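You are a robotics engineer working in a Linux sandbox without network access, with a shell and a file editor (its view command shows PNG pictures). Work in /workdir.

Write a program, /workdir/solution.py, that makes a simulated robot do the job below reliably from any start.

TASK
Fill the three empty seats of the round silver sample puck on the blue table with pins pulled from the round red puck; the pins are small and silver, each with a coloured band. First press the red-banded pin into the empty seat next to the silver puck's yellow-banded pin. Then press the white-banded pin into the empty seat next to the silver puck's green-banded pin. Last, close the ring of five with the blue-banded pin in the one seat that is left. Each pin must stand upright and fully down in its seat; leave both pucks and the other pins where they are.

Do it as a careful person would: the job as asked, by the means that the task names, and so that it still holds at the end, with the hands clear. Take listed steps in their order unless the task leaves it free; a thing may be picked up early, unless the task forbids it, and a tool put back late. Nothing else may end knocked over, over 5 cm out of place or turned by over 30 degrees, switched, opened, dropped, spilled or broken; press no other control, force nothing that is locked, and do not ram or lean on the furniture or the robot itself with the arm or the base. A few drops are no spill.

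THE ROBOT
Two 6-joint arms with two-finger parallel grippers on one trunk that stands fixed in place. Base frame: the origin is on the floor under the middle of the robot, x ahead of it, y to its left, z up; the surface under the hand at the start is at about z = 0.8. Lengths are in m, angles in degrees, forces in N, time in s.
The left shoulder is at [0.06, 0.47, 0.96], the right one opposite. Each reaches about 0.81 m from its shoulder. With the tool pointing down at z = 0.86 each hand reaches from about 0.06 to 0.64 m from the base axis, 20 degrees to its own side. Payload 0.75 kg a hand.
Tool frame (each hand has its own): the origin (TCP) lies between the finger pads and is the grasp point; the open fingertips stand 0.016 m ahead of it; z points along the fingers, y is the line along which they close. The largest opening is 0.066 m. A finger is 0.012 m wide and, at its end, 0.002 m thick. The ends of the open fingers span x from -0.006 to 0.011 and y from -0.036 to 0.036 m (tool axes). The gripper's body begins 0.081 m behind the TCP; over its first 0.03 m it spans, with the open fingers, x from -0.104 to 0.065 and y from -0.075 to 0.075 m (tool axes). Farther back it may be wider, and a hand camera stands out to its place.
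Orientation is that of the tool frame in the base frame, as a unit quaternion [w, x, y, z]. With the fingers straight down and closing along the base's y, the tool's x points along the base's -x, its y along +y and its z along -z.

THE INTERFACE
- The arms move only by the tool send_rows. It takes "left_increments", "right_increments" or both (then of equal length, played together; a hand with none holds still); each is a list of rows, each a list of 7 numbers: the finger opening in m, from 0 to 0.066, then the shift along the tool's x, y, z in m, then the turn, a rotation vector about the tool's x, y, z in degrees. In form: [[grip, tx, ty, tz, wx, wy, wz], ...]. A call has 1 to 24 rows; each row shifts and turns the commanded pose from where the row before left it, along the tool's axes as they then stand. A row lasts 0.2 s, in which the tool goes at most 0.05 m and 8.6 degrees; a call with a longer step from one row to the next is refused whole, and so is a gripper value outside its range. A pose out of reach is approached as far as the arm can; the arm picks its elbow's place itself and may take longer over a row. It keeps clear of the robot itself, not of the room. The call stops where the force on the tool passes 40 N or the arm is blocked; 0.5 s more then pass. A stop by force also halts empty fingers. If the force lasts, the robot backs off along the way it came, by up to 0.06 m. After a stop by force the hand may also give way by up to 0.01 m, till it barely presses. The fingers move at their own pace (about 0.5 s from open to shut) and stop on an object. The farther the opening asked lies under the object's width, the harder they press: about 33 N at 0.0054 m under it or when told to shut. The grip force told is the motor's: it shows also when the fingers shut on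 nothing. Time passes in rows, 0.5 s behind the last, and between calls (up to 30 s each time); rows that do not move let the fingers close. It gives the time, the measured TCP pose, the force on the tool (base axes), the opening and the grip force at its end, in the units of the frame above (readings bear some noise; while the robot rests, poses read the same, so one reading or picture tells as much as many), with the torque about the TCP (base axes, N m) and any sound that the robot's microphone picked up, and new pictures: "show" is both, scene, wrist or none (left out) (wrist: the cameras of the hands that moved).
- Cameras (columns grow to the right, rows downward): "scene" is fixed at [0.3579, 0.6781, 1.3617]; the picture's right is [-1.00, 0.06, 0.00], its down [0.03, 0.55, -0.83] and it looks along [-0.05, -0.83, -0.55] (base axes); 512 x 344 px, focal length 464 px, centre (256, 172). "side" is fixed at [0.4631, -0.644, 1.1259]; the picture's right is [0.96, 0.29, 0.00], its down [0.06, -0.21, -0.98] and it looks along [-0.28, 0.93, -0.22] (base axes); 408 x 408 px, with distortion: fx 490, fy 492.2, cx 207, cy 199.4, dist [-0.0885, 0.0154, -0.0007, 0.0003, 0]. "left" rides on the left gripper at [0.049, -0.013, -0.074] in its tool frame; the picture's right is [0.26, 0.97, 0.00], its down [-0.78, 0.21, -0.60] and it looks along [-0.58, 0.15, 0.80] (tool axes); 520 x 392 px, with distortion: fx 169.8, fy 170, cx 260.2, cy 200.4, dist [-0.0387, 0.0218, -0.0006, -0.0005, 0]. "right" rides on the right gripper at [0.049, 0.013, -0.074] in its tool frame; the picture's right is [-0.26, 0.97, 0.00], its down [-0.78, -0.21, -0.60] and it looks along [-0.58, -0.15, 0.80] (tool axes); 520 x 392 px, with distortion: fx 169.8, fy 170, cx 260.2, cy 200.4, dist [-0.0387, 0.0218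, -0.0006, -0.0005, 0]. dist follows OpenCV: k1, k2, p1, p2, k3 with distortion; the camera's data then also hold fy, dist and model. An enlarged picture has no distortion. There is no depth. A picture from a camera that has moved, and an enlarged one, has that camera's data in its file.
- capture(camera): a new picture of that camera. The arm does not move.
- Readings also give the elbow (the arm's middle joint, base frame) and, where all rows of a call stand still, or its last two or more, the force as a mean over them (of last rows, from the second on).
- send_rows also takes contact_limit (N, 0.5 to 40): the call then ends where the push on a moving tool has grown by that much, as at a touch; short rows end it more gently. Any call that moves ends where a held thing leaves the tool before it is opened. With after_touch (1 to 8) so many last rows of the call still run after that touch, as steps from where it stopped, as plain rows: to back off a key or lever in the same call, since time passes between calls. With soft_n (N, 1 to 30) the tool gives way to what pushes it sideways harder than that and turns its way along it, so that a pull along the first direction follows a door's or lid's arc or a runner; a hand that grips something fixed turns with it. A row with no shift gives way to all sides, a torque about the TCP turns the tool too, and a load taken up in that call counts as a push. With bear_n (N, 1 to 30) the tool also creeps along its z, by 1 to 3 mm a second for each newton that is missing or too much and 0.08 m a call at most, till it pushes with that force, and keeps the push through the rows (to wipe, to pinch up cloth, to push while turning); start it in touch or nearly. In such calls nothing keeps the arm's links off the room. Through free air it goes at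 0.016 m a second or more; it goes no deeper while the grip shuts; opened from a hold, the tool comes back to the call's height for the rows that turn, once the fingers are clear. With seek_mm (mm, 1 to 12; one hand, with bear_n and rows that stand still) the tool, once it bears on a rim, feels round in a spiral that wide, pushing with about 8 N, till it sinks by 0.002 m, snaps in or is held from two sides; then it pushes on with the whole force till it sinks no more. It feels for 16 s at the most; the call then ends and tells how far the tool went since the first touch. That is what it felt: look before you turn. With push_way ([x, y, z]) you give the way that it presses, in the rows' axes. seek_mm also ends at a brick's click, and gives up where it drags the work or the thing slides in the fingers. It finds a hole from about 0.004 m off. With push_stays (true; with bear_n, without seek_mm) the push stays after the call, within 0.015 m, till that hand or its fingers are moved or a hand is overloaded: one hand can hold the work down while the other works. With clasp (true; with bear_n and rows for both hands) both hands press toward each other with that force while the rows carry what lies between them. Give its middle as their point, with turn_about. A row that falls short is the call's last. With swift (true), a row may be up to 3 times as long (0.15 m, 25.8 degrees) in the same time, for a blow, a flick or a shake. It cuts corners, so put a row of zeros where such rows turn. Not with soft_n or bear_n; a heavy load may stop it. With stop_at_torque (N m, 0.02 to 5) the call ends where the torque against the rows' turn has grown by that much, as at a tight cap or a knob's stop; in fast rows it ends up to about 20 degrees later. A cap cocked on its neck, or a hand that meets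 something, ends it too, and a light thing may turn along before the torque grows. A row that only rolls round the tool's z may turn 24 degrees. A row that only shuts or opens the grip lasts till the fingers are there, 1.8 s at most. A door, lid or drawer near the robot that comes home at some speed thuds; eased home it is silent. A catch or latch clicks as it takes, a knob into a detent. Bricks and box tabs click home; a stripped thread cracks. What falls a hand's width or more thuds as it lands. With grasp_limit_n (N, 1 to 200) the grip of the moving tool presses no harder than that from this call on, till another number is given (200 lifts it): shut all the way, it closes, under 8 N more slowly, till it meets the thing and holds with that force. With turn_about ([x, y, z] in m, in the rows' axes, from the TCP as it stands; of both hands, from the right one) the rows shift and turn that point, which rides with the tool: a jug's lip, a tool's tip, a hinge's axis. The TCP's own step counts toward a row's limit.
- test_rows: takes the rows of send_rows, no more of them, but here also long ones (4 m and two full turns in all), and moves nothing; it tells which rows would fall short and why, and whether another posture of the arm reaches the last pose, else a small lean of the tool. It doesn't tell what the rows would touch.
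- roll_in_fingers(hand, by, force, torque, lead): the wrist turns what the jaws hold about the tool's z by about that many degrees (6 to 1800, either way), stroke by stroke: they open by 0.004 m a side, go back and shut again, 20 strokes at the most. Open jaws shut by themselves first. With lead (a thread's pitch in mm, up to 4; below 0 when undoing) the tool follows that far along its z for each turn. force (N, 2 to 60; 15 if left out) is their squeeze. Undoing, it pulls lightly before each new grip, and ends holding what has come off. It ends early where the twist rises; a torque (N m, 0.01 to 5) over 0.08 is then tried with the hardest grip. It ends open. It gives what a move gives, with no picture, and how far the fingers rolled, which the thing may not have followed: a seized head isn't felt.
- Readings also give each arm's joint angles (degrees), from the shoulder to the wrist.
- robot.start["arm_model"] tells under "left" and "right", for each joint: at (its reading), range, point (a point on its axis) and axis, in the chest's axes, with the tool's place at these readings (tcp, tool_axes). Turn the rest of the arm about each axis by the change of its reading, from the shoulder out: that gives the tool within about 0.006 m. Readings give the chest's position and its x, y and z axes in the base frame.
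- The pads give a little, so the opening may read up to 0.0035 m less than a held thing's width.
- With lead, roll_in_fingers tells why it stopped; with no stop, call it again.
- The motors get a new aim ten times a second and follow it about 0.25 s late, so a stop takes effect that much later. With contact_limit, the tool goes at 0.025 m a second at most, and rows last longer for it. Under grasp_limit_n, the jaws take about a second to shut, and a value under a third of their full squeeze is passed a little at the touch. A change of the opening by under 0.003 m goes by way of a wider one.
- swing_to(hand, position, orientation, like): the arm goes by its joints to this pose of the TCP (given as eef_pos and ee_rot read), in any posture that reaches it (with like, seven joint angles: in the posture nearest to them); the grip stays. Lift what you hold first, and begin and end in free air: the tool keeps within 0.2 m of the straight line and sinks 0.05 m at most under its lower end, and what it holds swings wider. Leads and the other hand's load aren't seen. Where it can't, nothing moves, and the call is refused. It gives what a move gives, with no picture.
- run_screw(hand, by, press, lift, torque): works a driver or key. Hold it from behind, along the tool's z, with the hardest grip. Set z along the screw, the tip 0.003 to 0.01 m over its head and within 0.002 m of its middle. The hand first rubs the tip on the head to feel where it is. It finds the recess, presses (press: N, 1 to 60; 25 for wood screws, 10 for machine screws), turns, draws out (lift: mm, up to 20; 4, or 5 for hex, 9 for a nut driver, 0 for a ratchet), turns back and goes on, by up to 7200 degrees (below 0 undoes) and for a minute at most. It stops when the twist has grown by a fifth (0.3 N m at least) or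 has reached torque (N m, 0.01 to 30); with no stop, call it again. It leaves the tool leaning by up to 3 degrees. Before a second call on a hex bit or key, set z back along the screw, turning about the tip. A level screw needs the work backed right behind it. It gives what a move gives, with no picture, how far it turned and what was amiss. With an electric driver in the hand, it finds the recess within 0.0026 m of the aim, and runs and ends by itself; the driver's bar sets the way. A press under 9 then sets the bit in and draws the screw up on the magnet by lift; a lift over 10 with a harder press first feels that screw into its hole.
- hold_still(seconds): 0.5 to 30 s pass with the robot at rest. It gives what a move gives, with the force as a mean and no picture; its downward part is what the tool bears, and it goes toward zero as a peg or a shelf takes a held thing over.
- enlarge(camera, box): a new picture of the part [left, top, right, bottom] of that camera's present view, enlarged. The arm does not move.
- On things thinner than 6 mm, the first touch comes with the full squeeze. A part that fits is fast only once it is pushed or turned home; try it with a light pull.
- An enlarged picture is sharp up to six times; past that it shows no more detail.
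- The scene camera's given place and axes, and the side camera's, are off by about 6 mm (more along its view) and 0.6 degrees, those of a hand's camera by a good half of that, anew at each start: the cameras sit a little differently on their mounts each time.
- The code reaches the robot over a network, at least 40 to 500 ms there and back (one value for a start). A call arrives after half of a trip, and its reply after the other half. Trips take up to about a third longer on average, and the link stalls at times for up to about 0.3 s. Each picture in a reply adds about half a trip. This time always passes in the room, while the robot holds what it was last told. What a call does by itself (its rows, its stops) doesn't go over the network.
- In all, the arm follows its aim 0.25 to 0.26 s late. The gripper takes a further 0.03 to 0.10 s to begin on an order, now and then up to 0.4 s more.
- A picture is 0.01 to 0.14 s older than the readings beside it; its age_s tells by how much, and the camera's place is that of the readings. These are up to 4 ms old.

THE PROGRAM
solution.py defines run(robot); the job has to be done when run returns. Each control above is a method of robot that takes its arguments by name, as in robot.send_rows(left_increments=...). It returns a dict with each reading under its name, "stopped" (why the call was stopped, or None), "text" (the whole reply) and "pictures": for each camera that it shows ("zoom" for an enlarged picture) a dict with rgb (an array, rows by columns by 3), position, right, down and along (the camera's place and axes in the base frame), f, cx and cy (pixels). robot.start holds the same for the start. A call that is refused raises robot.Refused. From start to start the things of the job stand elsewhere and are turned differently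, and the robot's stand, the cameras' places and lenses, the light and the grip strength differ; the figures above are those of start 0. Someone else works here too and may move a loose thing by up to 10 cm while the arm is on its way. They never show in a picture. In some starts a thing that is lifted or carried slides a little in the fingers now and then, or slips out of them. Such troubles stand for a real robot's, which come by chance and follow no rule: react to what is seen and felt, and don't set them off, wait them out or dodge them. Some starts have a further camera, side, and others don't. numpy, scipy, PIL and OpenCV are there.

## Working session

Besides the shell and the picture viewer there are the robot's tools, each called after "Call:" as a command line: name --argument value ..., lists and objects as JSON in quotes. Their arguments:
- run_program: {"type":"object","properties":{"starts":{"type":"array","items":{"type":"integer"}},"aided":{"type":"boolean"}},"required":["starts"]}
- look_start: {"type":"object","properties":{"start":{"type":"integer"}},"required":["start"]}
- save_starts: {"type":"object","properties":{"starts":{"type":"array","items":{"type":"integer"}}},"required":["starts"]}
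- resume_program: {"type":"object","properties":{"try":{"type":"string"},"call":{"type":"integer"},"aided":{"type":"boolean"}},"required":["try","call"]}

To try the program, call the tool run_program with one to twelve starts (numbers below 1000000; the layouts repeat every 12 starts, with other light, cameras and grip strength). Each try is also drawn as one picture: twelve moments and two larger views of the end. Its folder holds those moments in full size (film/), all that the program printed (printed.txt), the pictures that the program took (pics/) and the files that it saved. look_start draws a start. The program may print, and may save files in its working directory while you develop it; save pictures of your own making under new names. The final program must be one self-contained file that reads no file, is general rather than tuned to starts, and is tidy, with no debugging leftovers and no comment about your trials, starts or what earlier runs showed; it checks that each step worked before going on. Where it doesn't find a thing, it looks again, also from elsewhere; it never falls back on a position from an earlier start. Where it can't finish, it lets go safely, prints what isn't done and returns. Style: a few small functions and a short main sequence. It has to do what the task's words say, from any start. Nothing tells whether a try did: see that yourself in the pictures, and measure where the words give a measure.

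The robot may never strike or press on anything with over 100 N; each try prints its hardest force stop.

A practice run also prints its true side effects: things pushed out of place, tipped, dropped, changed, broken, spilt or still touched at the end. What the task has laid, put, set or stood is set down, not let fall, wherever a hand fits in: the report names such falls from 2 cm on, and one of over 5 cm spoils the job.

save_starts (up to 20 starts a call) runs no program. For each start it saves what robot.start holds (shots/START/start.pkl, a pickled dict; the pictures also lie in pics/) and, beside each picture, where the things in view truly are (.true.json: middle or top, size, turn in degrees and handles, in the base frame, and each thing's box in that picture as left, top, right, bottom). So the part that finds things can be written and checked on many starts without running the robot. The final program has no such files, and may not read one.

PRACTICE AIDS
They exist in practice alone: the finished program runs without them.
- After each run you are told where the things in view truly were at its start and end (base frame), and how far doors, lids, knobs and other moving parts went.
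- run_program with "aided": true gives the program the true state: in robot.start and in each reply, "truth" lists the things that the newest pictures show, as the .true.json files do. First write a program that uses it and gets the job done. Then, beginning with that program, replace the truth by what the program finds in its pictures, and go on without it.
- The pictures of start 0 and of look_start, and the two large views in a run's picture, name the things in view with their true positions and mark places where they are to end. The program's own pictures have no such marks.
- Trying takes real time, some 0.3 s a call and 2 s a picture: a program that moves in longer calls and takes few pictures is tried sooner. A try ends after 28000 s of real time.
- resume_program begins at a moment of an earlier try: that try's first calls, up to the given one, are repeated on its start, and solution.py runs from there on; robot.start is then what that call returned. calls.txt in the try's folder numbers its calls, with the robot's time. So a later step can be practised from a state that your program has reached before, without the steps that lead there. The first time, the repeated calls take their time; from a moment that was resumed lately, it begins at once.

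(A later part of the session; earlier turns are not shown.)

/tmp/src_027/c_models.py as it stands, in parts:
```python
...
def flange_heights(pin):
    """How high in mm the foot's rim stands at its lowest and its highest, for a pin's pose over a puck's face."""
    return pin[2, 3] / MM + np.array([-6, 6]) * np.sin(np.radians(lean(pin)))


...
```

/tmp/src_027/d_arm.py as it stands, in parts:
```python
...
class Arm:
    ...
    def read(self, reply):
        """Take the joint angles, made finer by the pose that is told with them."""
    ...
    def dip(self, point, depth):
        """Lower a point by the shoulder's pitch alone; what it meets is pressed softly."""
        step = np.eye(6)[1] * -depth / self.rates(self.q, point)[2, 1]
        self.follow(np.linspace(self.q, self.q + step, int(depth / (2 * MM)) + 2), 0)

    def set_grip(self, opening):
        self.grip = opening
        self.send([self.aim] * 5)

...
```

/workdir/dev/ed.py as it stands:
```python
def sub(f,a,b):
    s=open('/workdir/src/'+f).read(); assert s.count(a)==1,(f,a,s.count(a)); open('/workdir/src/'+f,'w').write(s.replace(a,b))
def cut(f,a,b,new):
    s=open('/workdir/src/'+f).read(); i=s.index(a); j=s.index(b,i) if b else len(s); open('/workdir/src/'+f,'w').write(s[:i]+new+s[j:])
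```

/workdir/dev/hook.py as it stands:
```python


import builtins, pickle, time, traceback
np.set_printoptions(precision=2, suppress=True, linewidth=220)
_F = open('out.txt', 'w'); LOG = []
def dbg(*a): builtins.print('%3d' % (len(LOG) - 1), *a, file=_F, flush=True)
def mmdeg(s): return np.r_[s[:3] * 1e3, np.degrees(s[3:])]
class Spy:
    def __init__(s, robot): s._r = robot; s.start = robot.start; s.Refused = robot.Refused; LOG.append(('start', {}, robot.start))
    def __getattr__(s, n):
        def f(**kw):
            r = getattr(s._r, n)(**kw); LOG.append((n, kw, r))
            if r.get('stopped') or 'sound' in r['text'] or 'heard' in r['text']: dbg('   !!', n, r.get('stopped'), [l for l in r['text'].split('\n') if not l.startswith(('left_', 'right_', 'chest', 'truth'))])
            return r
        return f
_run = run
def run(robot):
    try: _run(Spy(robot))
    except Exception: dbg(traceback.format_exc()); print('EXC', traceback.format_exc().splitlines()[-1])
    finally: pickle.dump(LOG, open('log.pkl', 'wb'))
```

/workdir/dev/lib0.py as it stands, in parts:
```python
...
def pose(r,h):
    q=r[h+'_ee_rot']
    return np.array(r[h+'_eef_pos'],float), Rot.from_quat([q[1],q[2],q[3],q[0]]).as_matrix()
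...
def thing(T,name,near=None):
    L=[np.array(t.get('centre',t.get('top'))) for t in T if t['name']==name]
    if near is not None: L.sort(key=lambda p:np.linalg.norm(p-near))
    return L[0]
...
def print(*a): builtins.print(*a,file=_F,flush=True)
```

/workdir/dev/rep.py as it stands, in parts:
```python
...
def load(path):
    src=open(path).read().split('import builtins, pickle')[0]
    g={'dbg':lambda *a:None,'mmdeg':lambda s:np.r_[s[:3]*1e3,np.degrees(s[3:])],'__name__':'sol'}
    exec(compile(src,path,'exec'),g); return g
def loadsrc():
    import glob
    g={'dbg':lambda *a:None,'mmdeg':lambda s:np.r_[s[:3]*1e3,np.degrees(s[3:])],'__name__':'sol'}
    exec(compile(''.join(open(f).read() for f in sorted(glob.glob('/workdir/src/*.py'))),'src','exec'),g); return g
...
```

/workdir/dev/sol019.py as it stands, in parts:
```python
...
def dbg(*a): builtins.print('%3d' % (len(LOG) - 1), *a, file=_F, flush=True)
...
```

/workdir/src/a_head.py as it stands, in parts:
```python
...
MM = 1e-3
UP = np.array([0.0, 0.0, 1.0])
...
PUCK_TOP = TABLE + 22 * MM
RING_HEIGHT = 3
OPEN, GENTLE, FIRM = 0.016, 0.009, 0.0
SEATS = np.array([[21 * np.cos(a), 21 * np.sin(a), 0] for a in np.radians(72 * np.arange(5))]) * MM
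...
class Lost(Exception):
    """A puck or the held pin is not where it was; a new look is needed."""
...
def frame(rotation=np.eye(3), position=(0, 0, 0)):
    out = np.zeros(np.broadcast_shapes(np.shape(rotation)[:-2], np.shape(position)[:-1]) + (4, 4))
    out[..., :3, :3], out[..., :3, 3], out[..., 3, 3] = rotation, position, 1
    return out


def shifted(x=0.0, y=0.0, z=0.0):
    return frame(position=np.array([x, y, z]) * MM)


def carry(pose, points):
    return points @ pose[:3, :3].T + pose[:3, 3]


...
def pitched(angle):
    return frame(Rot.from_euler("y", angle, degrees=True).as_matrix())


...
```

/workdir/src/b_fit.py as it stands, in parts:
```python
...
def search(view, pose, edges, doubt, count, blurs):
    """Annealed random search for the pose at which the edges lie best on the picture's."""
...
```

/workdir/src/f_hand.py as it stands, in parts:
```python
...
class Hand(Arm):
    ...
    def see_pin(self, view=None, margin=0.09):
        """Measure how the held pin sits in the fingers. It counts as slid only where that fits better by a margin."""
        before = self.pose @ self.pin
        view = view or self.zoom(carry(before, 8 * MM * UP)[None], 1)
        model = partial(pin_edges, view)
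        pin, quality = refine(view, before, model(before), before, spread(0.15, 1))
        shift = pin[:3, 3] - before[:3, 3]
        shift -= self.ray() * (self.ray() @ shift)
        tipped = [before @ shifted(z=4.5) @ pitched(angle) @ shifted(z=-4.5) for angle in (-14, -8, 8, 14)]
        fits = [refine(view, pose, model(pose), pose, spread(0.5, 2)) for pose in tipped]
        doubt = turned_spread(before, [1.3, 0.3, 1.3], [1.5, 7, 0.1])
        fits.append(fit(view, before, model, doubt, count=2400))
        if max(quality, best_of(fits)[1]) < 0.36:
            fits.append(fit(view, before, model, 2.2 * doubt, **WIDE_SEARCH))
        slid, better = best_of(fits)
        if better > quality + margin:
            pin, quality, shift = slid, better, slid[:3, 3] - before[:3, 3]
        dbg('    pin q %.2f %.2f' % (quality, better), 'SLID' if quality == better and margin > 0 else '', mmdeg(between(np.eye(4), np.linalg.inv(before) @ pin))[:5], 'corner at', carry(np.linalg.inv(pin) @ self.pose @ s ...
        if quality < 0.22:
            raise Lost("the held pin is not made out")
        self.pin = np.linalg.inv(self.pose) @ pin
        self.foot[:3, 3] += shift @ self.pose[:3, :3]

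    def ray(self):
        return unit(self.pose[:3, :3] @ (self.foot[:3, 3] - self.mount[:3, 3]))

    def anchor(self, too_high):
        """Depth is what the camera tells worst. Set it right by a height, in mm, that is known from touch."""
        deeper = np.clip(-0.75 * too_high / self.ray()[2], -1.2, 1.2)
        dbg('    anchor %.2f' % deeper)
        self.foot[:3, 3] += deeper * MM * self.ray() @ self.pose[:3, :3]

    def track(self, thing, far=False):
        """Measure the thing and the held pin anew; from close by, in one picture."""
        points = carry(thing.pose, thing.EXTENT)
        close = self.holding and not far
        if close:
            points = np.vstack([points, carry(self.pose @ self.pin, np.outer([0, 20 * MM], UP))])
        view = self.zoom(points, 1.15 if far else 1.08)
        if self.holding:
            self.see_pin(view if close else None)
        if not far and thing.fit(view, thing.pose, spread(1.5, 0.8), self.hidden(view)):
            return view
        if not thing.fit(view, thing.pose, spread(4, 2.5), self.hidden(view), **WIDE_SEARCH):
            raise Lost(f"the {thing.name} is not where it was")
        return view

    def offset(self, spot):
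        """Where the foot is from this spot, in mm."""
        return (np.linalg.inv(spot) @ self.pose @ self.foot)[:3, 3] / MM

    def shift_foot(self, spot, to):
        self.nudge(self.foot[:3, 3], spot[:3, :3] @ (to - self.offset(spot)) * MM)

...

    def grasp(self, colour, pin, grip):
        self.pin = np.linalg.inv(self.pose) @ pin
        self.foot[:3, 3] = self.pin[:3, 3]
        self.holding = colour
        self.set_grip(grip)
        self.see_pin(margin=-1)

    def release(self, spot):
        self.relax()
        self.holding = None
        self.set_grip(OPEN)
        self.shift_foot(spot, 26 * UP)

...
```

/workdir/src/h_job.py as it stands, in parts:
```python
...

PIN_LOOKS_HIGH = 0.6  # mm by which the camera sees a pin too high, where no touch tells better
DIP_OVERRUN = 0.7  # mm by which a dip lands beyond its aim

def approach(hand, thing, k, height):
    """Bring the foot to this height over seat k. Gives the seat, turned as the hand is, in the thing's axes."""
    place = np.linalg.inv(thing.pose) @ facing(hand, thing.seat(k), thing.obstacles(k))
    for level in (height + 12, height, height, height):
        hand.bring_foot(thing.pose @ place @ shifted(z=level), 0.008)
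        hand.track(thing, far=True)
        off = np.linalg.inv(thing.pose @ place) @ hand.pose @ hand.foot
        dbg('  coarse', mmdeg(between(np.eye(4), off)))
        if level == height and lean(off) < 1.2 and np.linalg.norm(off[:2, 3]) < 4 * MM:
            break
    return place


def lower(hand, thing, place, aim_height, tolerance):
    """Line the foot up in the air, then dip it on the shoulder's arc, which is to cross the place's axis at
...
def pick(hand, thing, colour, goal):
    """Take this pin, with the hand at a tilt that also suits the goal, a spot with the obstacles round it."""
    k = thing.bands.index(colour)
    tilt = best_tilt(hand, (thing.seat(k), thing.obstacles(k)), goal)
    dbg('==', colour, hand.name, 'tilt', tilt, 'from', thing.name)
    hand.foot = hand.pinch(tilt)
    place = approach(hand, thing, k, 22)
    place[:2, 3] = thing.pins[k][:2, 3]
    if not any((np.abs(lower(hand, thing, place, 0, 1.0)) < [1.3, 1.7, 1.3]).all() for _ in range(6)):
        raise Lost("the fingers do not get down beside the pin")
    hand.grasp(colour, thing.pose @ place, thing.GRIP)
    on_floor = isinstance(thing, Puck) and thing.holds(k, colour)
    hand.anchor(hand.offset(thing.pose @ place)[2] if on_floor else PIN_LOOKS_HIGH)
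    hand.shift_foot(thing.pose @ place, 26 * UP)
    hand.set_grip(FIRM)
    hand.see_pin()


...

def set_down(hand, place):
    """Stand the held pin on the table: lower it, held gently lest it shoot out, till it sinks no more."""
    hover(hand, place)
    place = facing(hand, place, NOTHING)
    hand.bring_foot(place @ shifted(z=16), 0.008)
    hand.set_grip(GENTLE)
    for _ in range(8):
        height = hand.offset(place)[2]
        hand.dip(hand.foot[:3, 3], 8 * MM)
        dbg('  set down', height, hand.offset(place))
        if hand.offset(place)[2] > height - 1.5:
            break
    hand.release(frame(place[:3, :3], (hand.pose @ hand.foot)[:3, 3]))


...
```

View /tmp/m.png

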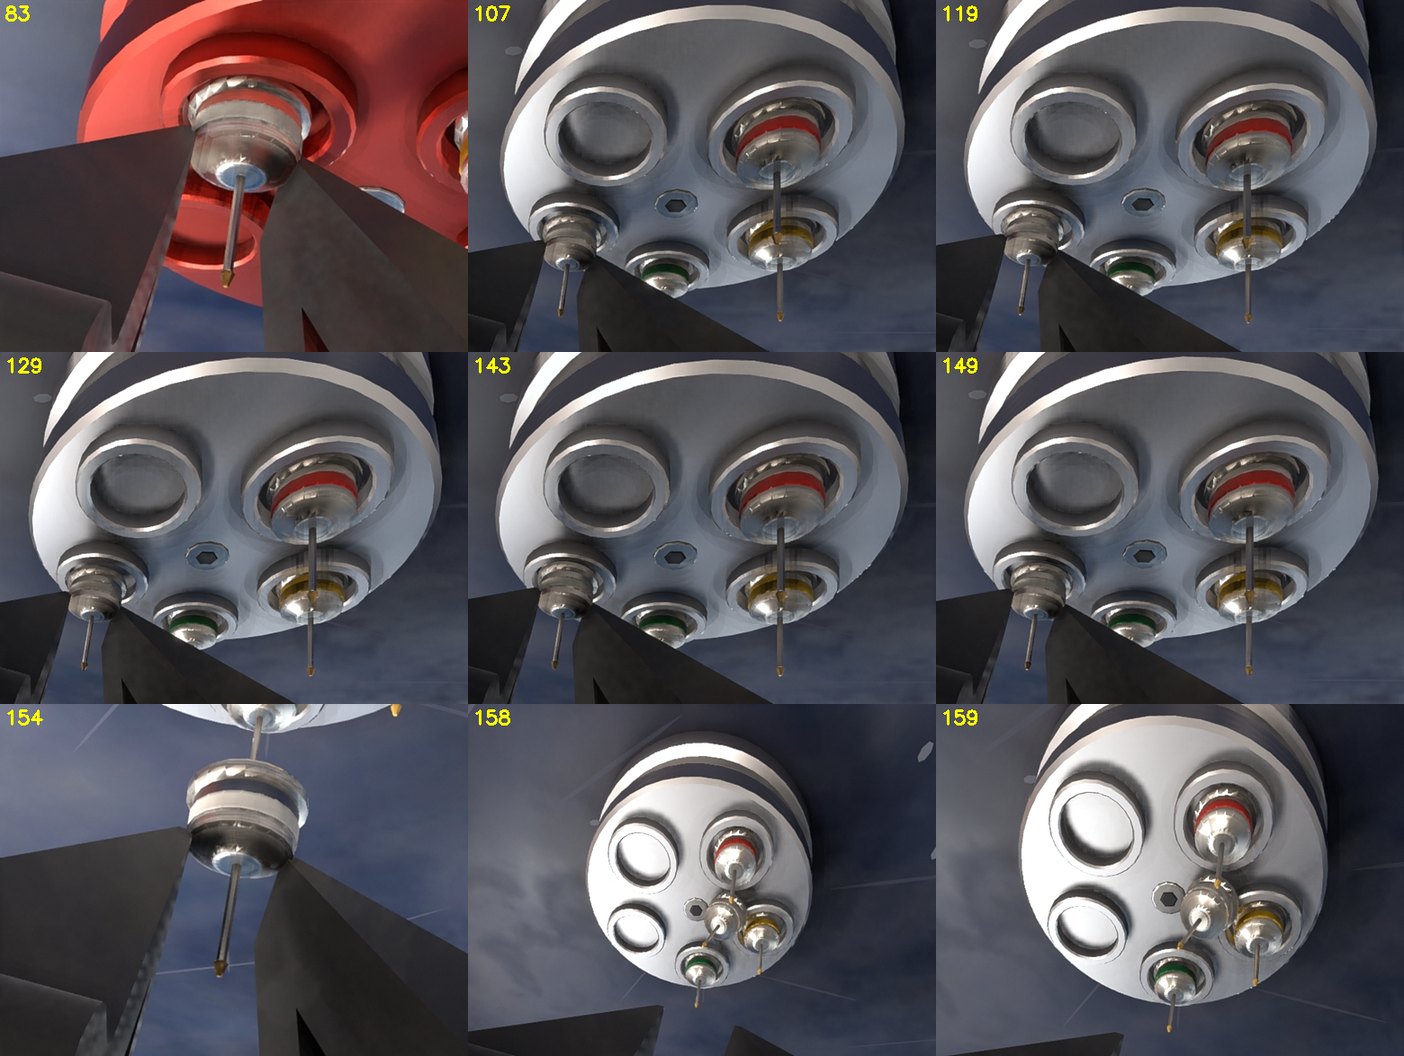

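```bash
cd /workdir; cat > dev/bias.py <<'E'
import re,glob,sys,pickle,numpy as np
np.set_printoptions(precision=2,suppress=True,linewidth=200)
R=[]
for f in sorted(sum((glob.glob('/workdir/runs/'+a+'*/out.txt') for a in sys.argv[1:]),[])):
    d=f.rsplit('/',1)[0]; L=pickle.load(open(d+'/log.pkl','rb')); shift=0.7 if '029_' in d else 0
    held=False; rows=[]; anch=[]; colour=None; hits=0
    def flush():
        global rows
        if len(rows)>=2:
            M=np.array(rows); R.append((d.split('/')[-1],colour,hand,tilt,M.mean(0),len(M),anch[0] if anch else 0,hits))
        rows=[]
    for l in open(f):
        n=int(l.split()[0]) if l.split() and l.split()[0].lstrip('-').isdigit() else None
        if '==' in l:
            flush(); w=l.split(); colour,hand,tilt=w[2],w[3],int(w[5]); held=False; anch=[]; hits=0
        if '  pin q' in l: held=True
        if 'anchor' in l: anch.append(float(l.split()[-1]))
        if 'facing' in l: sw=int(l.split()[-1])
        if 'pressed' in l and float(l.split()[-1])>=2: hits+=1
        if 'lower at' in l and held and len(anch)==1 and L[n][0]=='enlarge':
            at=np.array([float(x) for x in re.search(r'\[(.*)\]',l)[1].split()])
            T=L[n][2].get('truth',[])
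            pins=[t for t in T if t['name']==colour+' sample pin']; seats=[np.array(t['top']) for t in T if t['name'].startswith('seat of the silver')]; pk=[t for t in T if t['name']=='silver sample puck']
            if at[2]>13 or not pins or not seats or not pk: continue
            p=np.array(pins[0]['centre']); p[2]-=0.0092
            c=np.array(pk[0]['centre']); s=min(seats,key=lambda s:np.linalg.norm((s-p)[:2]))
            if np.linalg.norm((s-p)[:2])>0.006: continue
            # refine the seat with the puck's yaw
            def ideal(s):
                a=np.degrees(np.arctan2(*(s-c)[1::-1])); y=pk[0]['yaw']; k=np.round((a-y)/18)*18+y; return 0.021*np.array([np.cos(np.radians(k)),np.sin(np.radians(k)),0])
            cc=np.mean([c]+[q-ideal(q) for q in seats],0); s2=cc+ideal(s); s2[2]=0.822
            sh=np.array([0.06,0.47 if hand=='left' else -0.47]); a=np.arctan2(*(s2[:2]-sh)[::-1])+np.radians(sw)
            Rm=np.array([[np.cos(a),np.sin(a),0],[-np.sin(a),np.cos(a),0],[0,0,1]])
            e=at-[shift,0,0]-Rm@(p-s2)*1e3; e[1]*=1 if hand=='left' else -1; q=Rm@ideal(s)*1e3; q[1]*=1 if hand=='left' else -1
            rows.append(np.r_[e,q[:2]])
    flush()
for r in R: print(*r)
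M=np.array([r[4] for r in R]); print(len(M),M.mean(0),M.std(0))
X=np.c_[np.ones(len(M)),M[:,3]/21,M[:,4]/21,[r[6] for r in R],[(r[3]-24)/10 for r in R]]
for k in range(3):
    c=np.linalg.lstsq(X,M[:,k],rcond=None)[0]; print('xyz'[k],c,'res %.2f'%(M[:,k]-X@c).std())
print(np.corrcoef(M[:,:3].T))
E
python3 dev/bias.py 019 028 029
```

```text
019_start31 red right 45 [  0.71   0.13  -0.43   2.58 -20.84] 3 1.2 0
019_start31 white right 45 [  0.77   0.51  -0.07 -13.54  16.05] 3 1.2 1
019_start31 blue right 42 [  0.48  -0.04  -0.03 -19.18  -8.54] 3 1.03 0
019_start34 red right 24 [  0.08  -0.14   0.31 -17.69  11.32] 9 0.65 0
019_start34 white right 30 [ 0.39 -0.22  0.03 20.36  5.16] 2 0.7 0
019_start34 blue right 27 [ 0.15 -0.33  0.45  5.59 20.24] 3 1.14 0
019_start35 red left 21 [  0.36  -0.05   0.2  -19.89  -6.74] 3 0.45 0
019_start35 white left 21 [ 0.25  0.46  0.35 20.04 -6.28] 3 0.4 0
019_start35 blue left 21 [  0.08   0.25   0.18   0.87 -20.98] 5 0.46 0
019_start36 red left 21 [ 0.29 -0.04  0.54  1.12 20.97] 3 0.39 0
019_start36 white left 21 [ -0.04   0.37   0.31 -11.88 -17.32] 3 1.2 0
019_start36 blue left 21 [ -0.18   0.28   0.09 -19.82   6.95] 3 0.62 0
019_start37 red left 42 [  1.21   0.19  -0.4  -21.    -0.27] 3 1.09 0
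019_start37 white left 36 [  1.19  -0.24  -0.41  12.58 -16.81] 3 0.83 0
019_start37 blue left 42 [  0.78  -0.19  -0.16 -17.23 -12.01] 5 0.39 1
019_start38 red left 45 [-0.09  0.01  0.32 18.04 10.74] 4 0.3 0
019_start38 white left 42 [  0.9    0.13  -0.04 -20.99   0.73] 3 0.6 0
019_start38 blue left 45 [  0.43   0.2    0.01 -20.06   6.21] 6 0.44 0
019_start39 red right 21 [ 0.82 -0.03  0.1  19.86 -6.81] 3 0.33 1
019_start39 white right 18 [ -0.12   0.52  -0.   -18.59  -9.76] 3 -1.06 0
019_start39 blue right 18 [  0.38  -0.07   0.58   3.92 -20.63] 3 0.45 0
019_start40 red left 21 [  0.34   0.06  -0.17 -17.97 -10.87] 3 0.33 0
019_start40 white left 18 [ 0.52  0.2  -0.24 20.89 -2.15] 3 0.69 0
019_start40 blue left 21 [  0.31  -0.17   0.23   5.21 -20.34] 6 0.34 0
019_start41 red left 21 [  0.64  -0.07   0.04   0.75 -20.99] 3 0.35 0
019_start41 white left 21 [ 0.05  0.19  0.35 13.05 16.45] 8 0.26 0
019_start41 blue left 24 [ 0.43  0.19  0.12 20.01 -6.37] 6 0.32 0
019_start42 red right 18 [  0.12   0.08   0.58 -20.88  -2.23] 11 1.11 0
019_start42 white right 18 [ 0.68  0.05  0.1  16.17 13.4 ] 3 0.82 0
019_start42 blue right 18 [-0.2   0.21  0.64 -7.53 19.6 ] 4 0.88 0
019_start43 red right 45 [  0.29   0.11   0.05   2.87 -20.8 ] 6 0.45 1
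019_start43 white right 45 [  0.79   0.34  -0.16 -13.73  15.89] 3 1.2 0
019_start43 blue right 42 [  2.02   0.74  -0.46 -19.17  -8.58] 3 1.2 1
019_start44 red right 36 [  0.29   0.12   0.18 -19.79  -7.01] 10 0.14 0
019_start44 white right 45 [-0.1  -0.05 -0.06 12.47 16.9 ] 8 0.22 0
019_start44 blue right 36 [  0.03  -0.35  -0.03 -12.21  17.09] 3 0.43 0
028_start64 red left 21 [ -0.01  -0.     0.51 -18.04 -10.75] 3 0.62 0
028_start64 white left 18 [ 0.24  0.01 -0.01 20.86 -2.42] 3 1.2 0
028_start64 blue left 21 [ -0.15   0.12   0.45   5.17 -20.35] 3 0.06 0
028_start65 red left 21 [  0.58   0.09   0.2    0.74 -20.99] 3 0.17 0
028_start65 white left 21 [ 0.87  0.14 -0.07 12.77 16.67] 3 1.2 0
028_start65 blue left 24 [ 0.57 -0.05 -0.15 20.11 -6.06] 3 0.88 0
028_start66 red right 18 [  0.83   0.14   0.06 -20.88  -2.28] 5 0.84 0
028_start66 white right 18 [ 0.72  0.06  0.25 16.17 13.39] 10 1.09 0
028_start66 blue right 18 [ 0.24  0.59  0.32 -7.29 19.69] 3 0.79 0
028_start69 red right 15 [ 0.11  0.3   0.24  8.8  19.07] 3 1.2 0
028_start69 white right 15 [ -0.09   0.03   0.65   5.8  -20.18] 3 0.65 0
028_start69 blue right 18 [ 0.76 -0.02 -0.11 20.97  1.18] 4 0.86 0
029_start72 red left 21 [ 0.91  0.08 -0.51  1.12 20.97] 3 0.9 4
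029_start72 white left 21 [  0.34   0.15   0.2  -11.57 -17.53] 4 1.03 0
029_start72 blue left 21 [  0.14  -0.31  -0.27 -19.94   6.6 ] 3 0.72 0
029_start73 red left 42 [  0.31  -0.22   0.02 -21.    -0.27] 4 0.49 0
029_start73 white left 36 [  1.21   0.08   0.39  12.58 -16.82] 5 1.2 6
029_start74 red right 42 [-0.03 -0.18 -0.19 12.34 16.99] 3 0.16 0
029_start74 white right 39 [  0.89   0.29  -0.3  -10.22 -18.34] 4 1.2 0
029_start74 blue right 45 [ -0.3    0.25   0.12  14.06 -15.6 ] 3 -0.19 0
029_start75 red right 21 [ 0.75 -0.01  0.12 20.75 -3.26] 8 0.66 0
029_start75 white right 18 [  0.18   0.61   0.12 -18.59  -9.76] 4 -0.12 0
029_start75 blue right 18 [ -0.     0.43  -0.     3.91 -20.63] 3 -0.37 0
029_start76 red left 21 [  0.06  -0.33  -0.03 -17.97 -10.86] 3 1.07 0
029_start76 white left 21 [-0.08  0.35 -0.23 20.89 -2.17] 3 0.84 0
029_start76 blue left 21 [  0.33   0.01  -0.04   4.75 -20.45] 4 0.04 0
029_start77 red left 21 [  0.35  -0.3    0.07   0.74 -20.99] 3 -0.36 0
029_start77 white left 24 [ 0.33  0.2  -0.16 13.05 16.45] 4 1.14 0
029_start77 blue left 24 [ 0.89  0.05 -0.23 20.   -6.41] 5 1.16 0
029_start78 red right 18 [ -0.09   0.2    0.44 -20.88  -2.27] 2 0.85 0
029_start78 white right 18 [ 0.45  0.14  0.2  15.93 13.69] 4 0.7 0
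029_start78 blue right 18 [-0.35 -0.06  0.73 -7.9  19.46] 4 0.64 0
029_start79 red right 45 [  0.37  -0.09  -0.21   2.58 -20.84] 4 1.18 0
029_start79 white right 45 [  0.95  -0.04  -0.27 -13.32  16.23] 5 1.2 0
029_start79 blue right 42 [  1.09   0.73  -0.36 -19.17  -8.57] 3 1.2 0
029_start80 red right 36 [  0.84   0.55  -0.44 -19.79  -7.01] 4 1.2 5
029_start80 white right 42 [ 1.23 -0.31 -0.36 13.06 16.45] 3 1.05 2
029_start80 blue right 36 [  0.53   0.18  -0.11 -11.63  17.49] 5 -0.59 0
029_start81 red right 18 [ 0.78  0.58  0.36  8.8  19.07] 3 0.94 0
029_start81 white right 15 [ -0.07  -0.     0.88   5.8  -20.18] 3 0.63 0
029_start81 blue right 18 [ 0.41  0.24  0.05 20.94 -1.53] 4 0.63 0
029_start82 red right 24 [  0.47   0.25   0.45 -17.69  11.31] 3 1.2 0
029_start82 white right 30 [ 0.57  0.84  0.   20.36  5.16] 6 0.74 0
029_start82 blue right 27 [ 0.03 -0.11  0.45  5.54 20.26] 6 0.57 0
029_start83 red left 21 [ -0.09  -0.     0.64 -19.89  -6.74] 4 0.66 0
029_start83 white left 21 [ 0.34  0.51  0.26 20.05 -6.25] 3 0.65 0
029_start83 blue left 21 [  0.19   0.29  -0.01   1.13 -20.97] 3 0.35 0
83 [ 0.41  0.12  0.09 -0.49 -1.43] [ 0.43  0.26  0.31 15.26 14.35]
x [ 0.11  0.05 -0.08  0.38  0.14] res 0.36
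y [ 0.1  -0.03 -0.01  0.03 -0.02] res 0.26
z [ 0.18 -0.04  0.04 -0.07 -0.15] res 0.26
[[ 1.    0.15 -0.59]
 [ 0.15  1.   -0.08]
 [-0.59 -0.08  1.  ]]
```

```bash
cd /workdir; for r in runs/019* runs/028* runs/029*; do grep -E "==|SLID" $r/out.txt | awk -v r=$(basename $r) '/==/{c=$3" "$1; next} {print r, c, $0}' | cut -c1-170; done; python3 - <<'E'
import pickle
L=pickle.load(open('runs/029_start73/log.pkl','rb'))
for i in range(149,157):
    n,kw,r=L[i]; print(i,n,r.get('time'),r.get('left_eef_pos'),r.get('left_finger_gap'),r.get('left_grasp_force'),len(kw.get('left_increments',[])))
print(L[155][2]['text'][:1500])
E
```

```text
019_start31 red 13  32     pin q 0.56 0.56 SLID [ 0.24 -0.6  -0.57 -2.05  0.54] corner at [ 0.84 -0.08  2.87] lean 1.8 gap 0.0092
019_start37 blue 101 120     pin q 0.63 0.63 SLID [ 0.21  0.16 -0.96  0.56  0.08] corner at [ 0.32 -0.06  3.65] lean 0.7 gap 0.0092
019_start38 red 21  47     pin q 0.58 0.58 SLID [ 0.3   0.16 -1.12  0.26 -0.23] corner at [-0.2  -0.16  4.45] lean 1.4 gap 0.0092
019_start38 blue 133 153     pin q 0.65 0.65 SLID [ 0.55  0.06 -1.31  0.7   1.81] corner at [-0.88 -0.19  5.37] lean 2.4 gap 0.0092
019_start42 blue 119 138     pin q 0.57 0.57 SLID [-0.3   0.04 -1.72  0.24 -0.52] corner at [-0.77 -0.05  3.83] lean 2.2 gap 0.0096
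019_start43 red 13  34     pin q 0.62 0.62 SLID [ 0.07 -0.18 -1.54 -0.46  0.54] corner at [-0.9   0.09  4.35] lean 1.9 gap 0.0094
019_start43 blue 113 149     pin q 0.57 0.57 SLID [-0.5   0.06 -0.96 -0.11  0.29] corner at [-0.31  0.17  4.05] lean 3.6 gap 0.0092
019_start44 blue 123 142     pin q 0.60 0.60 SLID [-0.56 -0.02 -1.48  0.18  1.75] corner at [-0.5   0.17  4.65] lean 2.2 gap 0.0094
028_start65 red 13  47     pin q 0.37 0.37 SLID [ 0.14 -0.   -0.41 -0.96 -3.47] corner at [-1.02 -0.22  3.15] lean 5.0 gap 0.0092
029_start73 red 13  33     pin q 0.58 0.58 SLID [ 0.37 -0.   -1.11  0.02  0.07] corner at [-1.64 -0.08  4.08] lean 1.0 gap 0.0094
029_start73 red 13  49     pin q 0.55 0.55 SLID [ 0.73  0.07  0.56  0.66 -1.45] corner at [-2.26 -0.1   3.68] lean 1.7 gap 0.0094
029_start73 white 59 154     pin q 0.59 0.59 SLID [-0.11 -0.02 -1.61 -0.09  0.33] corner at [ 0.05 -0.1   4.17] lean 1.5 gap 0.0092
029_start74 white 57  77     pin q 0.58 0.58 SLID [-0.45 -0.03 -1.39 -0.09 -0.64] corner at [0.17 0.07 3.97] lean 2.2 gap 0.0092
029_start74 white 57  85     pin q 0.57 0.57 SLID [-0.2   0.01 -0.66 -0.01  0.54] corner at [ 0.29 -0.01  4.66] lean 1.4 gap 0.0092
029_start76 white 57  77     pin q 0.52 0.52 SLID [-0.09 -0.09 -1.11 -0.52 -0.42] corner at [-0.08 -0.09  3.9 ] lean 1.6 gap 0.0094
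029_start81 white 57  77     pin q 0.47 0.47 SLID [-0.37  0.04 -0.63  0.55 -0.48] corner at [-1.41 -0.05  3.  ] lean 2.2 gap 0.0094
029_start83 red 13  33     pin q 0.52 0.52 SLID [ 0.12  0.12 -1.36  0.29 -0.58] corner at [-0.99 -0.04  3.9 ] lean 1.8 gap 0.0094
029_start83 white 59  79     pin q 0.49 0.49 SLID [-0.24 -0.23 -0.56 -0.99 -1.99] corner at [-0.82 -0.12  3.82] lean 3.0 gap 0.0093
149 enlarge None None None None 0
150 send_rows 284.3 [0.5651, 0.0225, 0.8861] 0.0092 29.0 17
151 send_rows 286.4 [0.5581, 0.0531, 0.8946] 0.0092 28.9 7
152 enlarge None None None None 0
153 enlarge None None None None 0
154 enlarge None None None None 0
155 send_rows 295.6 [0.5667, 0.0207, 0.8867] 0.0 22.5 9
156 send_rows 297.4 [0.5666, 0.0212, 0.8864] 0.016 0.1 5
time: 295.6
left_eef_pos: [0.5667, 0.0207, 0.8867]
left_ee_rot: [0.284, 0.328, 0.89, -0.139]
left_force: [11.4, -11.8, 2.1]
left_torque: [0.26, 0.1, -0.02]
left_finger_gap: 0.0
left_grasp_force: 22.5
left_joint angles: [40.5, 48.9, 0.0, 53.8, 5.3, 40.8, -2.8]
left_elbow: [0.2632, 0.2972, 1.1138]
right_eef_pos: [0.2708, -0.4186, 1.0776]
right_ee_rot: [0.0, 0.001, 1.0, 0.007]
right_force: [0.3, -0.4, -0.7]
right_torque: [-0.01, -0.01, -0.01]
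right_finger_gap: 0.0658
right_grasp_force: 0.1
right_joint angles: [13.0, -26.9, 0.0, 112.5, 0.8, 94.3, 13.1]
right_elbow: [-0.0197, -0.489, 1.2535]
left joints allow a turn about the tool's z of: [170.0, -170.0]
chest position: [0.0, 0.0001, 0.96]
chest axes: [[1.0, 0.0, 0.0], [0.0, 1.0, 0.0], [0.0, 0.0, 1.0]]
stopped in row 8 (left hand): the held thing left the tool; the commanded pose is now the measured one
```

```bash
cd /workdir; python3 - <<'E'
import re
s=open('dev/bias.py').read()
s=s.replace("if '  pin q' in l: held=True","if '  pin q' in l:\n            if not held: g=[float(x) for x in re.search(r'\\[(.*?)\\]',l)[1].split()]\n            held=True")
s=s.replace("anch[0] if anch else 0,hits))","anch[0] if anch else 0,hits,g))")
s=s.replace("for r in R: print(*r)\n","")
s+='''
a=np.array([r[6] for r in R]); t=np.radians([r[3]+25 for r in R]); G=np.array([r[8] for r in R]); th=G[:,2]
print('check',np.abs(np.clip(.75*th/np.cos(t),-1.2,1.2)-a).mean())
x0=M[:,0]-a*np.sin(t); z0=M[:,2]+a*np.cos(t)
print('no anchor',x0.mean(),x0.std(),z0.mean(),z0.std(),'th',th.mean(),th.std(),'gx',G[:,0].mean(),G[:,0].std())
for k in (0,.3,.5,.65,.8,1):
    d=np.clip(k*th,-1.2,1.2); x=x0+d*np.sin(t); z=z0-d*np.cos(t); print(k,'x %.2f %.2f max %.2f %.2f z %.2f %.2f'%(x.mean(),x.std(),x.min(),x.max(),z.mean(),z.std()))
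X=np.c_[np.ones(len(M)),th,G[:,0],np.degrees(t)/10-4.9,M[:,3]/21,M[:,4]/21]
for n,v in (('x0',x0),('z0',z0)):
    c=np.linalg.lstsq(X,v,rcond=None)[0]; print(n,c,'res %.2f'%(v-X@c).std())
'''
open('dev/bias.py','w').write(s)
E
python3 dev/bias.py 019 028 029; grep -h "pressed" runs/029_start{72,80}/out.txt
```

```text
83 [ 0.41  0.12  0.09 -0.49 -1.43] [ 0.43  0.26  0.31 15.26 14.35]
x [ 0.11  0.05 -0.08  0.38  0.14] res 0.36
y [ 0.1  -0.03 -0.01  0.03 -0.02] res 0.26
z [ 0.18 -0.04  0.04 -0.07 -0.15] res 0.26
[[ 1.    0.15 -0.59]
 [ 0.15  1.   -0.08]
 [-0.59 -0.08  1.  ]]
check 0.43468219276276193
no anchor -0.1100233882040766 0.40113340955965227 0.47504640272642007 0.43797326440798956 th 0.2214457831325301 0.41132794798733413 gx -0.20783132530120485 0.4442593625208142
0 x -0.11 0.40 max -0.90 1.04 z 0.48 0.44
0.3 x -0.06 0.36 max -0.73 0.94 z 0.43 0.38
0.5 x -0.03 0.35 max -0.64 0.88 z 0.40 0.34
0.65 x -0.01 0.35 max -0.62 0.83 z 0.37 0.32
0.8 x 0.02 0.35 max -0.76 0.78 z 0.35 0.30
1 x 0.05 0.37 max -0.96 0.71 z 0.32 0.28
x0 [ 0.05 -0.38  0.36 -0.    0.14 -0.03] res 0.30
z0 [ 0.35  0.59 -0.19 -0.14 -0.1   0.04] res 0.25
 51   pressed [0.05 0.11 2.35] rim 2.23 2.47
 65   pressed [ 0.33 -0.49  2.42] rim 2.07 2.77
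 71   pressed [0.26 0.42 2.28] rim 1.85 2.72
 77   pressed [-0.06 -0.1   2.38] rim 1.80 2.97
 85   pressed [0.19 0.73 0.18] rim -0.52 0.87
133   pressed [ 1.22  0.79 -0.4 ] rim -0.41 -0.40
179   pressed [ 1.8   0.55 -0.37] rim -0.59 -0.16
 49   pressed [ 0.72 -0.31  2.42] rim 2.38 2.47
 55   pressed [ 0.54 -1.29  2.88] rim 2.80 2.96
 71   pressed [ 0.22 -0.93  2.84] rim 2.71 2.96
 75   pressed [ 0.78 -0.65  3.21] rim 3.08 3.35
 81   pressed [ 0.34 -0.17  2.54] rim 2.35 2.73
 89   pressed [ 1.95 -0.09  0.1 ] rim -0.12 0.31
131   pressed [-0.49 -0.81  2.75] rim 2.61 2.88
137   pressed [ 0.77 -0.31  2.56] rim 2.37 2.74
149   pressed [ 1.45 -0.67 -0.1 ] rim -0.43 0.23
197   pressed [ 1.37 -0.08 -0.16] rim -0.47 0.15
```

```bash
cd /workdir; cat >> dev/bias.py <<'E'
dep=G[:,0]*np.sin(t)-th*np.cos(t); print('depth',dep.mean(),dep.std())
for k in (.5,.65,.75,.85,1):
    d=-k*dep; x=x0+d*np.sin(t); z=z0-d*np.cos(t); print(k,'x %.2f %.2f max %.2f %.2f z %.2f %.2f'%(x.mean(),x.std(),x.min(),x.max(),z.mean(),z.std()))
E
python3 dev/bias.py 019 028 029 | tail -6; python3 dev/bias.py 01[5-8] | tail -15
```

```text
depth -0.3118153898839638 0.5297078791966178
0.5 x 0.01 0.32 max -0.63 0.71 z 0.37 0.33
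0.65 x 0.04 0.32 max -0.69 0.74 z 0.34 0.31
0.75 x 0.06 0.32 max -0.74 0.84 z 0.32 0.30
0.85 x 0.09 0.33 max -0.80 0.93 z 0.30 0.29
1 x 0.12 0.36 max -0.87 1.07 z 0.27 0.29Traceback (most recent call last):
  File "/workdir/dev/bias.py", line 21, in <module>
    if 'pressed' in l and float(l.split()[-1])>=2: hits+=1
                          ~~~~~^^^^^^^^^^^^^^^
ValueError: could not convert string to float: '-1.34]'
```

```bash
cd /workdir; cp -r src /tmp/src_029; cat dev/drop.py; cat dev/ed.py; cat dev/build.py; cat dev/judge.py; cat dev/rep.py; cat dev/strayfit.py
```

```text
# ---- dev only: let the held pin go once, somewhere on its way
import hashlib
_get = Spy.__getattr__
def _dropping(s, n):
    f = _get(s, n)
    if n != 'send_rows': return f
    def g(**kw):
        st = s.__dict__.setdefault('_st', dict(rng=np.random.default_rng(int(hashlib.md5(str(s.start['right_eef_pos']).encode()).hexdigest()[:6], 16)), n=0, carries=0))
        key = [k for k in kw if k.endswith('increments')][0]; rows = kw[key]
        if rows[0][0] > 0: st['n'] = 0
        else:
            st['n'] += 1
            if st['n'] == 1: st['carries'] += 1; st['at'] = st['rng'].choice(DROP_AT) if st['carries'] in DROP_CARRIES else -1
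            if st['n'] == st['at']:
                k = int(st['rng'].uniform(0.15, 1) * (len(rows) - 3)); dbg('DROP call', st['n'], 'row', k, 'of', len(rows))
                rows = [[0.014 if i >= k else 0.0] + r[1:] for i, r in enumerate(rows)]
                r = f(**{**kw, key: rows})
                r = f(**{key: [[0.0] * 7] * 5}, show='scene')
                dbg('DROPPED', [(t['name'][:5], t['centre'], t['tilt']) for t in r['truth'] if t['name'].endswith('sample pin') and t['name'].split()[0] in ORDER])
                return r
        return f(**kw)
    return g
Spy.__getattr__ = _dropping
def sub(f,a,b):
    s=open('/workdir/src/'+f).read(); assert s.count(a)==1,(f,a,s.count(a)); open('/workdir/src/'+f,'w').write(s.replace(a,b))
def cut(f,a,b,new):
    s=open('/workdir/src/'+f).read(); i=s.index(a); j=s.index(b,i) if b else len(s); open('/workdir/src/'+f,'w').write(s[:i]+new+s[j:])
import sys,glob
src=''.join(open(f).read() for f in sorted(glob.glob('/workdir/src/*.py')))
if sys.argv[1]=='final': src=''.join(l for l in src.splitlines(True) if 'dbg(' not in l)
else: src+=open('/workdir/dev/hook.py').read()
compile(src,'solution.py','exec'); open(sys.argv[2] if len(sys.argv)>2 else '/workdir/solution.py','w').write(src); print(src.count('\n'),'lines')
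import pickle,sys,glob,re,numpy as np
for run in sorted(sum((glob.glob('/workdir/runs/'+a+'*') for a in sys.argv[1:]),[]),key=lambda r:(r.split('/')[-1][:3],int(re.search(r'start(\d+)',r)[1]))):
    try: L=pickle.load(open(run+'/log.pkl','rb')); txt=open(run+'/out.txt').read()
    except Exception as e: print(run,e); continue
    T=[r['truth'] for _,_,r in L if r.get('truth')]; v='?'
    if T:
        first={}; last={}
        for t in T:
            for x in t:
                if 'puck' in x['name'] or x['name'].split()[0] in('red','white','blue'):
                    if not x['name'].startswith('seat'): first.setdefault(x['name'],x); last[x['name']]=x
        S=[t for t in T if sum(x['name'].startswith('seat') for x in t)==3][-1]; S=[np.array(x['top']) for x in S if x['name'].startswith('seat')]
        ok=[]
        for c,s in zip(('red','white','blue'),S):
            p=last[c+' sample pin']; ok.append(np.linalg.norm((p['centre']-s)[:2])<.003 and abs(p['centre'][2]-.831)<.0006 and p["tilt"]<5)
        v='OK  ' if all(ok) else 'FAIL'+str(ok)
        v+=' drift '+' '.join('%.0fmm/%.0f'%(np.linalg.norm(np.array(last[n]['centre'])-first[n]['centre'])*1e3,abs((last[n]['yaw']-first[n]['yaw']+180)%360-180)) for n in ('red sample puck','silver sample puck'))
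    n=lambda s:len(re.findall(s,txt))
    print(run.split('/')[-1],v,'calls',len(L),'picks',n('== '),'press',n('pressed'),'stray',n(' stray '),'anch',n('anchor'),'slid',n('SLID'),'unexp',n('UNEXP'),'notfound',n('NOT FOUND'),'stops',n('!!'),'| minq pin %s puck %s'%(min(re.findall(r'pin q (\S+)',txt),default=0),min(re.findall(r'fit \w+ puck q (\S+)',txt),default=0)),*re.findall(r'(?:Lost|Trouble|Error).*',txt))
"""replay a logged run through a solution file; collect see_pin and read_pins calls"""
import pickle,sys,os,numpy as np
def load(path):
    src=open(path).read().split('import builtins, pickle')[0]
    g={'dbg':lambda *a:None,'mmdeg':lambda s:np.r_[s[:3]*1e3,np.degrees(s[3:])],'__name__':'sol'}
    exec(compile(src,path,'exec'),g); return g
def loadsrc():
    import glob
    g={'dbg':lambda *a:None,'mmdeg':lambda s:np.r_[s[:3]*1e3,np.degrees(s[3:])],'__name__':'sol'}
    exec(compile(''.join(open(f).read() for f in sorted(glob.glob('/workdir/src/*.py'))),'src','exec'),g); return g
class Fake:
    class Refused(Exception): pass
    def __init__(s,L): s.L=L; s.i=0; s.start=L[0][2]
    def __getattr__(s,n):
        def f(**kw):
            s.i+=1; assert s.L[s.i][0]==n,(s.i,n,s.L[s.i][0]); return s.L[s.i][2]
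        return f
if __name__=='__main__':
    run=sys.argv[1]; g=load(f'/workdir/runs/{run}/solution.py'); L=pickle.load(open(f'/workdir/runs/{run}/log.pkl','rb')); F=Fake(L); out=[]; reads=[]
    H=g['Hand']; old=H.see_pin; P=g['Puck']; oldr=P.read_pins
    def see(s,view=None):
        prior=s.pin.copy(); old(s,view)
        out.append(dict(i=F.i,pic=L[F.i][2]['pictures']['zoom'],cam=s.lens.pose.copy(),pose=s.pose.copy(),prior=prior,post=s.pin.copy(),close=view is not None,tips=s.tips.copy(),gap=s.gap,truth=L[F.i][2].get('truth')))
    def rd(s,view):
        oldr(s,view); reads.append(dict(i=F.i,pic=L[F.i][2]['pictures']['zoom'],cam=view.pose.copy(),pose=s.pose.copy(),name=s.name,bands=list(s.bands),truth=L[F.i][2].get('truth')))
    H.see_pin=see; P.read_pins=rd
    try: g['run'](F)
    except Exception as e: print(run,repr(e))
    os.makedirs('/workdir/data',exist_ok=True)
    pickle.dump(out,open(f'/workdir/data/pins_{run}.pkl','wb')); pickle.dump(reads,open(f'/workdir/data/reads_{run}.pkl','wb')); print(run,len(out),F.i,len(L))
import sys,pickle,numpy as np,cv2
sys.path.insert(0,'/workdir/dev'); from rep import *; from mont import mont
np.set_printoptions(precision=2,suppress=True,linewidth=200)
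cases=[]
for run in sys.argv[1:]:
    g=load(f'/workdir/runs/{run}/solution.py'); L=pickle.load(open(f'/workdir/runs/{run}/log.pkl','rb')); F=Fake(L)
    if run.startswith('026'): g['LONGEST_REACH']=0.55
    S=g['Stray']; old=S.stands_at
    def st(s,view,pose,hidden,old=old,F=F,L=L,run=run):
        r=old(s,view,pose,hidden); cases.append(dict(run=run,i=F.i,pic=L[F.i][2]['pictures']['zoom'],cam=view.pose.copy(),pose=pose,found=r)); return r
    S.stands_at=st
    try: g['run'](F)
    except Exception as e: print(run,repr(e))
pickle.dump(cases,open('/workdir/data/strays_%s.pkl'%sys.argv[1],'wb')); print(len(cases))
```

```bash
cd /workdir; python3 - <<'E'
import sys; sys.path.insert(0,'dev')
from ed import *
cut('f_hand.py','    def anchor(self, too_high):','    def track(','''    def anchor(self, deeper):
        """Depth is what the camera tells worst. Move the foot along the line of sight by so many mm."""
        dbg('    anchor %.2f' % deeper)
        self.foot[:3, 3] += np.clip(deeper, -1.2, 1.2) * MM * self.ray() @ self.pose[:3, :3]

''')
cut('f_hand.py','    def grasp(self','    def release(','''    def grasp(self, colour, pin, grip):
        """Close on a pin with this pose, which tells its depth better than the picture of it in the fingers."""
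        self.pin = np.linalg.inv(self.pose) @ pin
        self.foot[:3, 3] = stood = self.pin[:3, 3]
        self.holding = colour
        self.set_grip(grip)
        self.see_pin(margin=-1)
        self.anchor(0.7 * self.ray() @ self.pose[:3, :3] @ (stood - self.foot[:3, 3]) / MM)

''')
sub('f_hand.py','before @ shifted(z=4.5) @ pitched(angle) @ shifted(z=-4.5)','before @ shifted(z=WAIST) @ pitched(angle) @ shifted(z=-WAIST)')
sub('a_head.py','RING_HEIGHT = 3\n','RING_HEIGHT, WAIST = 3, 4.5  # mm over the puck\'s top face and the pin\'s foot\n')
cut('h_job.py','PIN_LOOKS_HIGH =','def approach','''PIN_LOOKS_HIGH = 0.35  # mm by which the camera sees a held pin too high
DIP_OVERRUN = 0.45  # mm by which a dip passes the ring beyond its aim


''')
cut('h_job.py','    place[:2, 3] = thing.pins[k][:2, 3]','def set_down','''    waist = carry(thing.pins[k], WAIST * MM * UP)
    place[:2, 3] = waist[:2]
    if not any((np.abs(lower(hand, thing, place, 0, 1.0)) < [1.3, 1.7, 1.3]).all() for _ in range(6)):
        raise Lost("the fingers do not get down beside the pin")
    hand.grasp(colour, thing.pose @ place @ shifted(z=waist[2] / MM - WAIST), thing.GRIP)
    hand.shift_foot(thing.pose @ place, 26 * UP)
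    hand.set_grip(FIRM)
    hand.see_pin()


def best_aim(hits):
    """The aim, in mm from where the seat is seen, that most likely gets the foot in after it met the ring here."""
    grid = np.stack(np.meshgrid(*[np.linspace(-3, 3, 61)] * 2), -1)
    belief = np.exp(-0.5 * ((grid / [0.7, 0.5]) ** 2).sum(-1))
    for hit in hits:
        belief *= np.clip(np.linalg.norm(grid - hit, axis=-1) - 0.5, 0.05, 1)
    return grid.reshape(-1, 2)[cv2.GaussianBlur(belief, (0, 0), 5).argmax()] - [DIP_OVERRUN, 0]


def insert(hand, puck, k):
    """Press the held pin into seat k, and let go once its whole foot is seen to be down inside the ring.
    One that has tipped in the fingers is let go with its low edge on the seat's floor, and settles by itself."""
    seat, hits = approach(hand, puck, k, 24), []
    for tries in range(8):
        dbg('  aim', best_aim(hits))
        lower(hand, puck, seat @ shifted(*best_aim(hits)), 2.2, 0.7)
        hand.dip(hand.foot[:3, 3], 6 * MM)
        hand.track(puck)
        pin = np.linalg.inv(puck.pose) @ hand.pose @ frame(hand.pin[:3, :3], hand.foot[:3, 3])
        low, high = flange_heights(pin) - PIN_LOOKS_HIGH
        dbg('  pressed', hand.offset(puck.pose @ seat), 'rim %.2f %.2f' % (low, high))
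        if high < 1.7 or (tries >= 2 and low < 0.8):
            hand.release(puck.pose @ seat)
            return
        too_high = min(low, high - RING_HEIGHT, key=abs)
        if too_high < 1.8:
            hand.anchor(0.7 * too_high)
        hits.append(hand.offset(puck.pose @ seat)[:2])
    raise Lost("the pin does not go into its seat")


''')
E
python3 - <<'E'
import sys; sys.path.insert(0,'/workdir/dev')
from rep import *
g=loadsrc(); np.set_printoptions(precision=2,suppress=True)
rng=np.random.default_rng(0)
for b in ([0,0],[.5,0],[1,0],[1.5,0],[-1.5,0],[0,1],[1.2,-.8],[2,0]):
    N=[]
    for _ in range(300):
        hits=[]
        for t in range(8):
            p=g['best_aim'](hits)+[.45,0]+rng.normal(size=2)*[.5,.42]
            if np.linalg.norm(p-b)<1: break
            hits.append(p+rng.normal(size=2)*.15)
        else: t=8
        N.append(t)
    N=np.array(N); print(b,'mean hits %.2f'%N.mean(),'fail %.3f'%(N==8).mean())
E
```

```text
[0, 0] mean hits 0.11 fail 0.000
[0.5, 0] mean hits 0.27 fail 0.000
[1, 0] mean hits 0.93 fail 0.003
[1.5, 0] mean hits 2.36 fail 0.003
[-1.5, 0] mean hits 2.34 fail 0.010
[0, 1] mean hits 1.47 fail 0.007
[1.2, -0.8] mean hits 2.51 fail 0.003
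[2, 0] mean hits 4.64 fail 0.153
```

```bash
cd /workdir; python3 dev/build.py dev
```

```text
1126 lines
```

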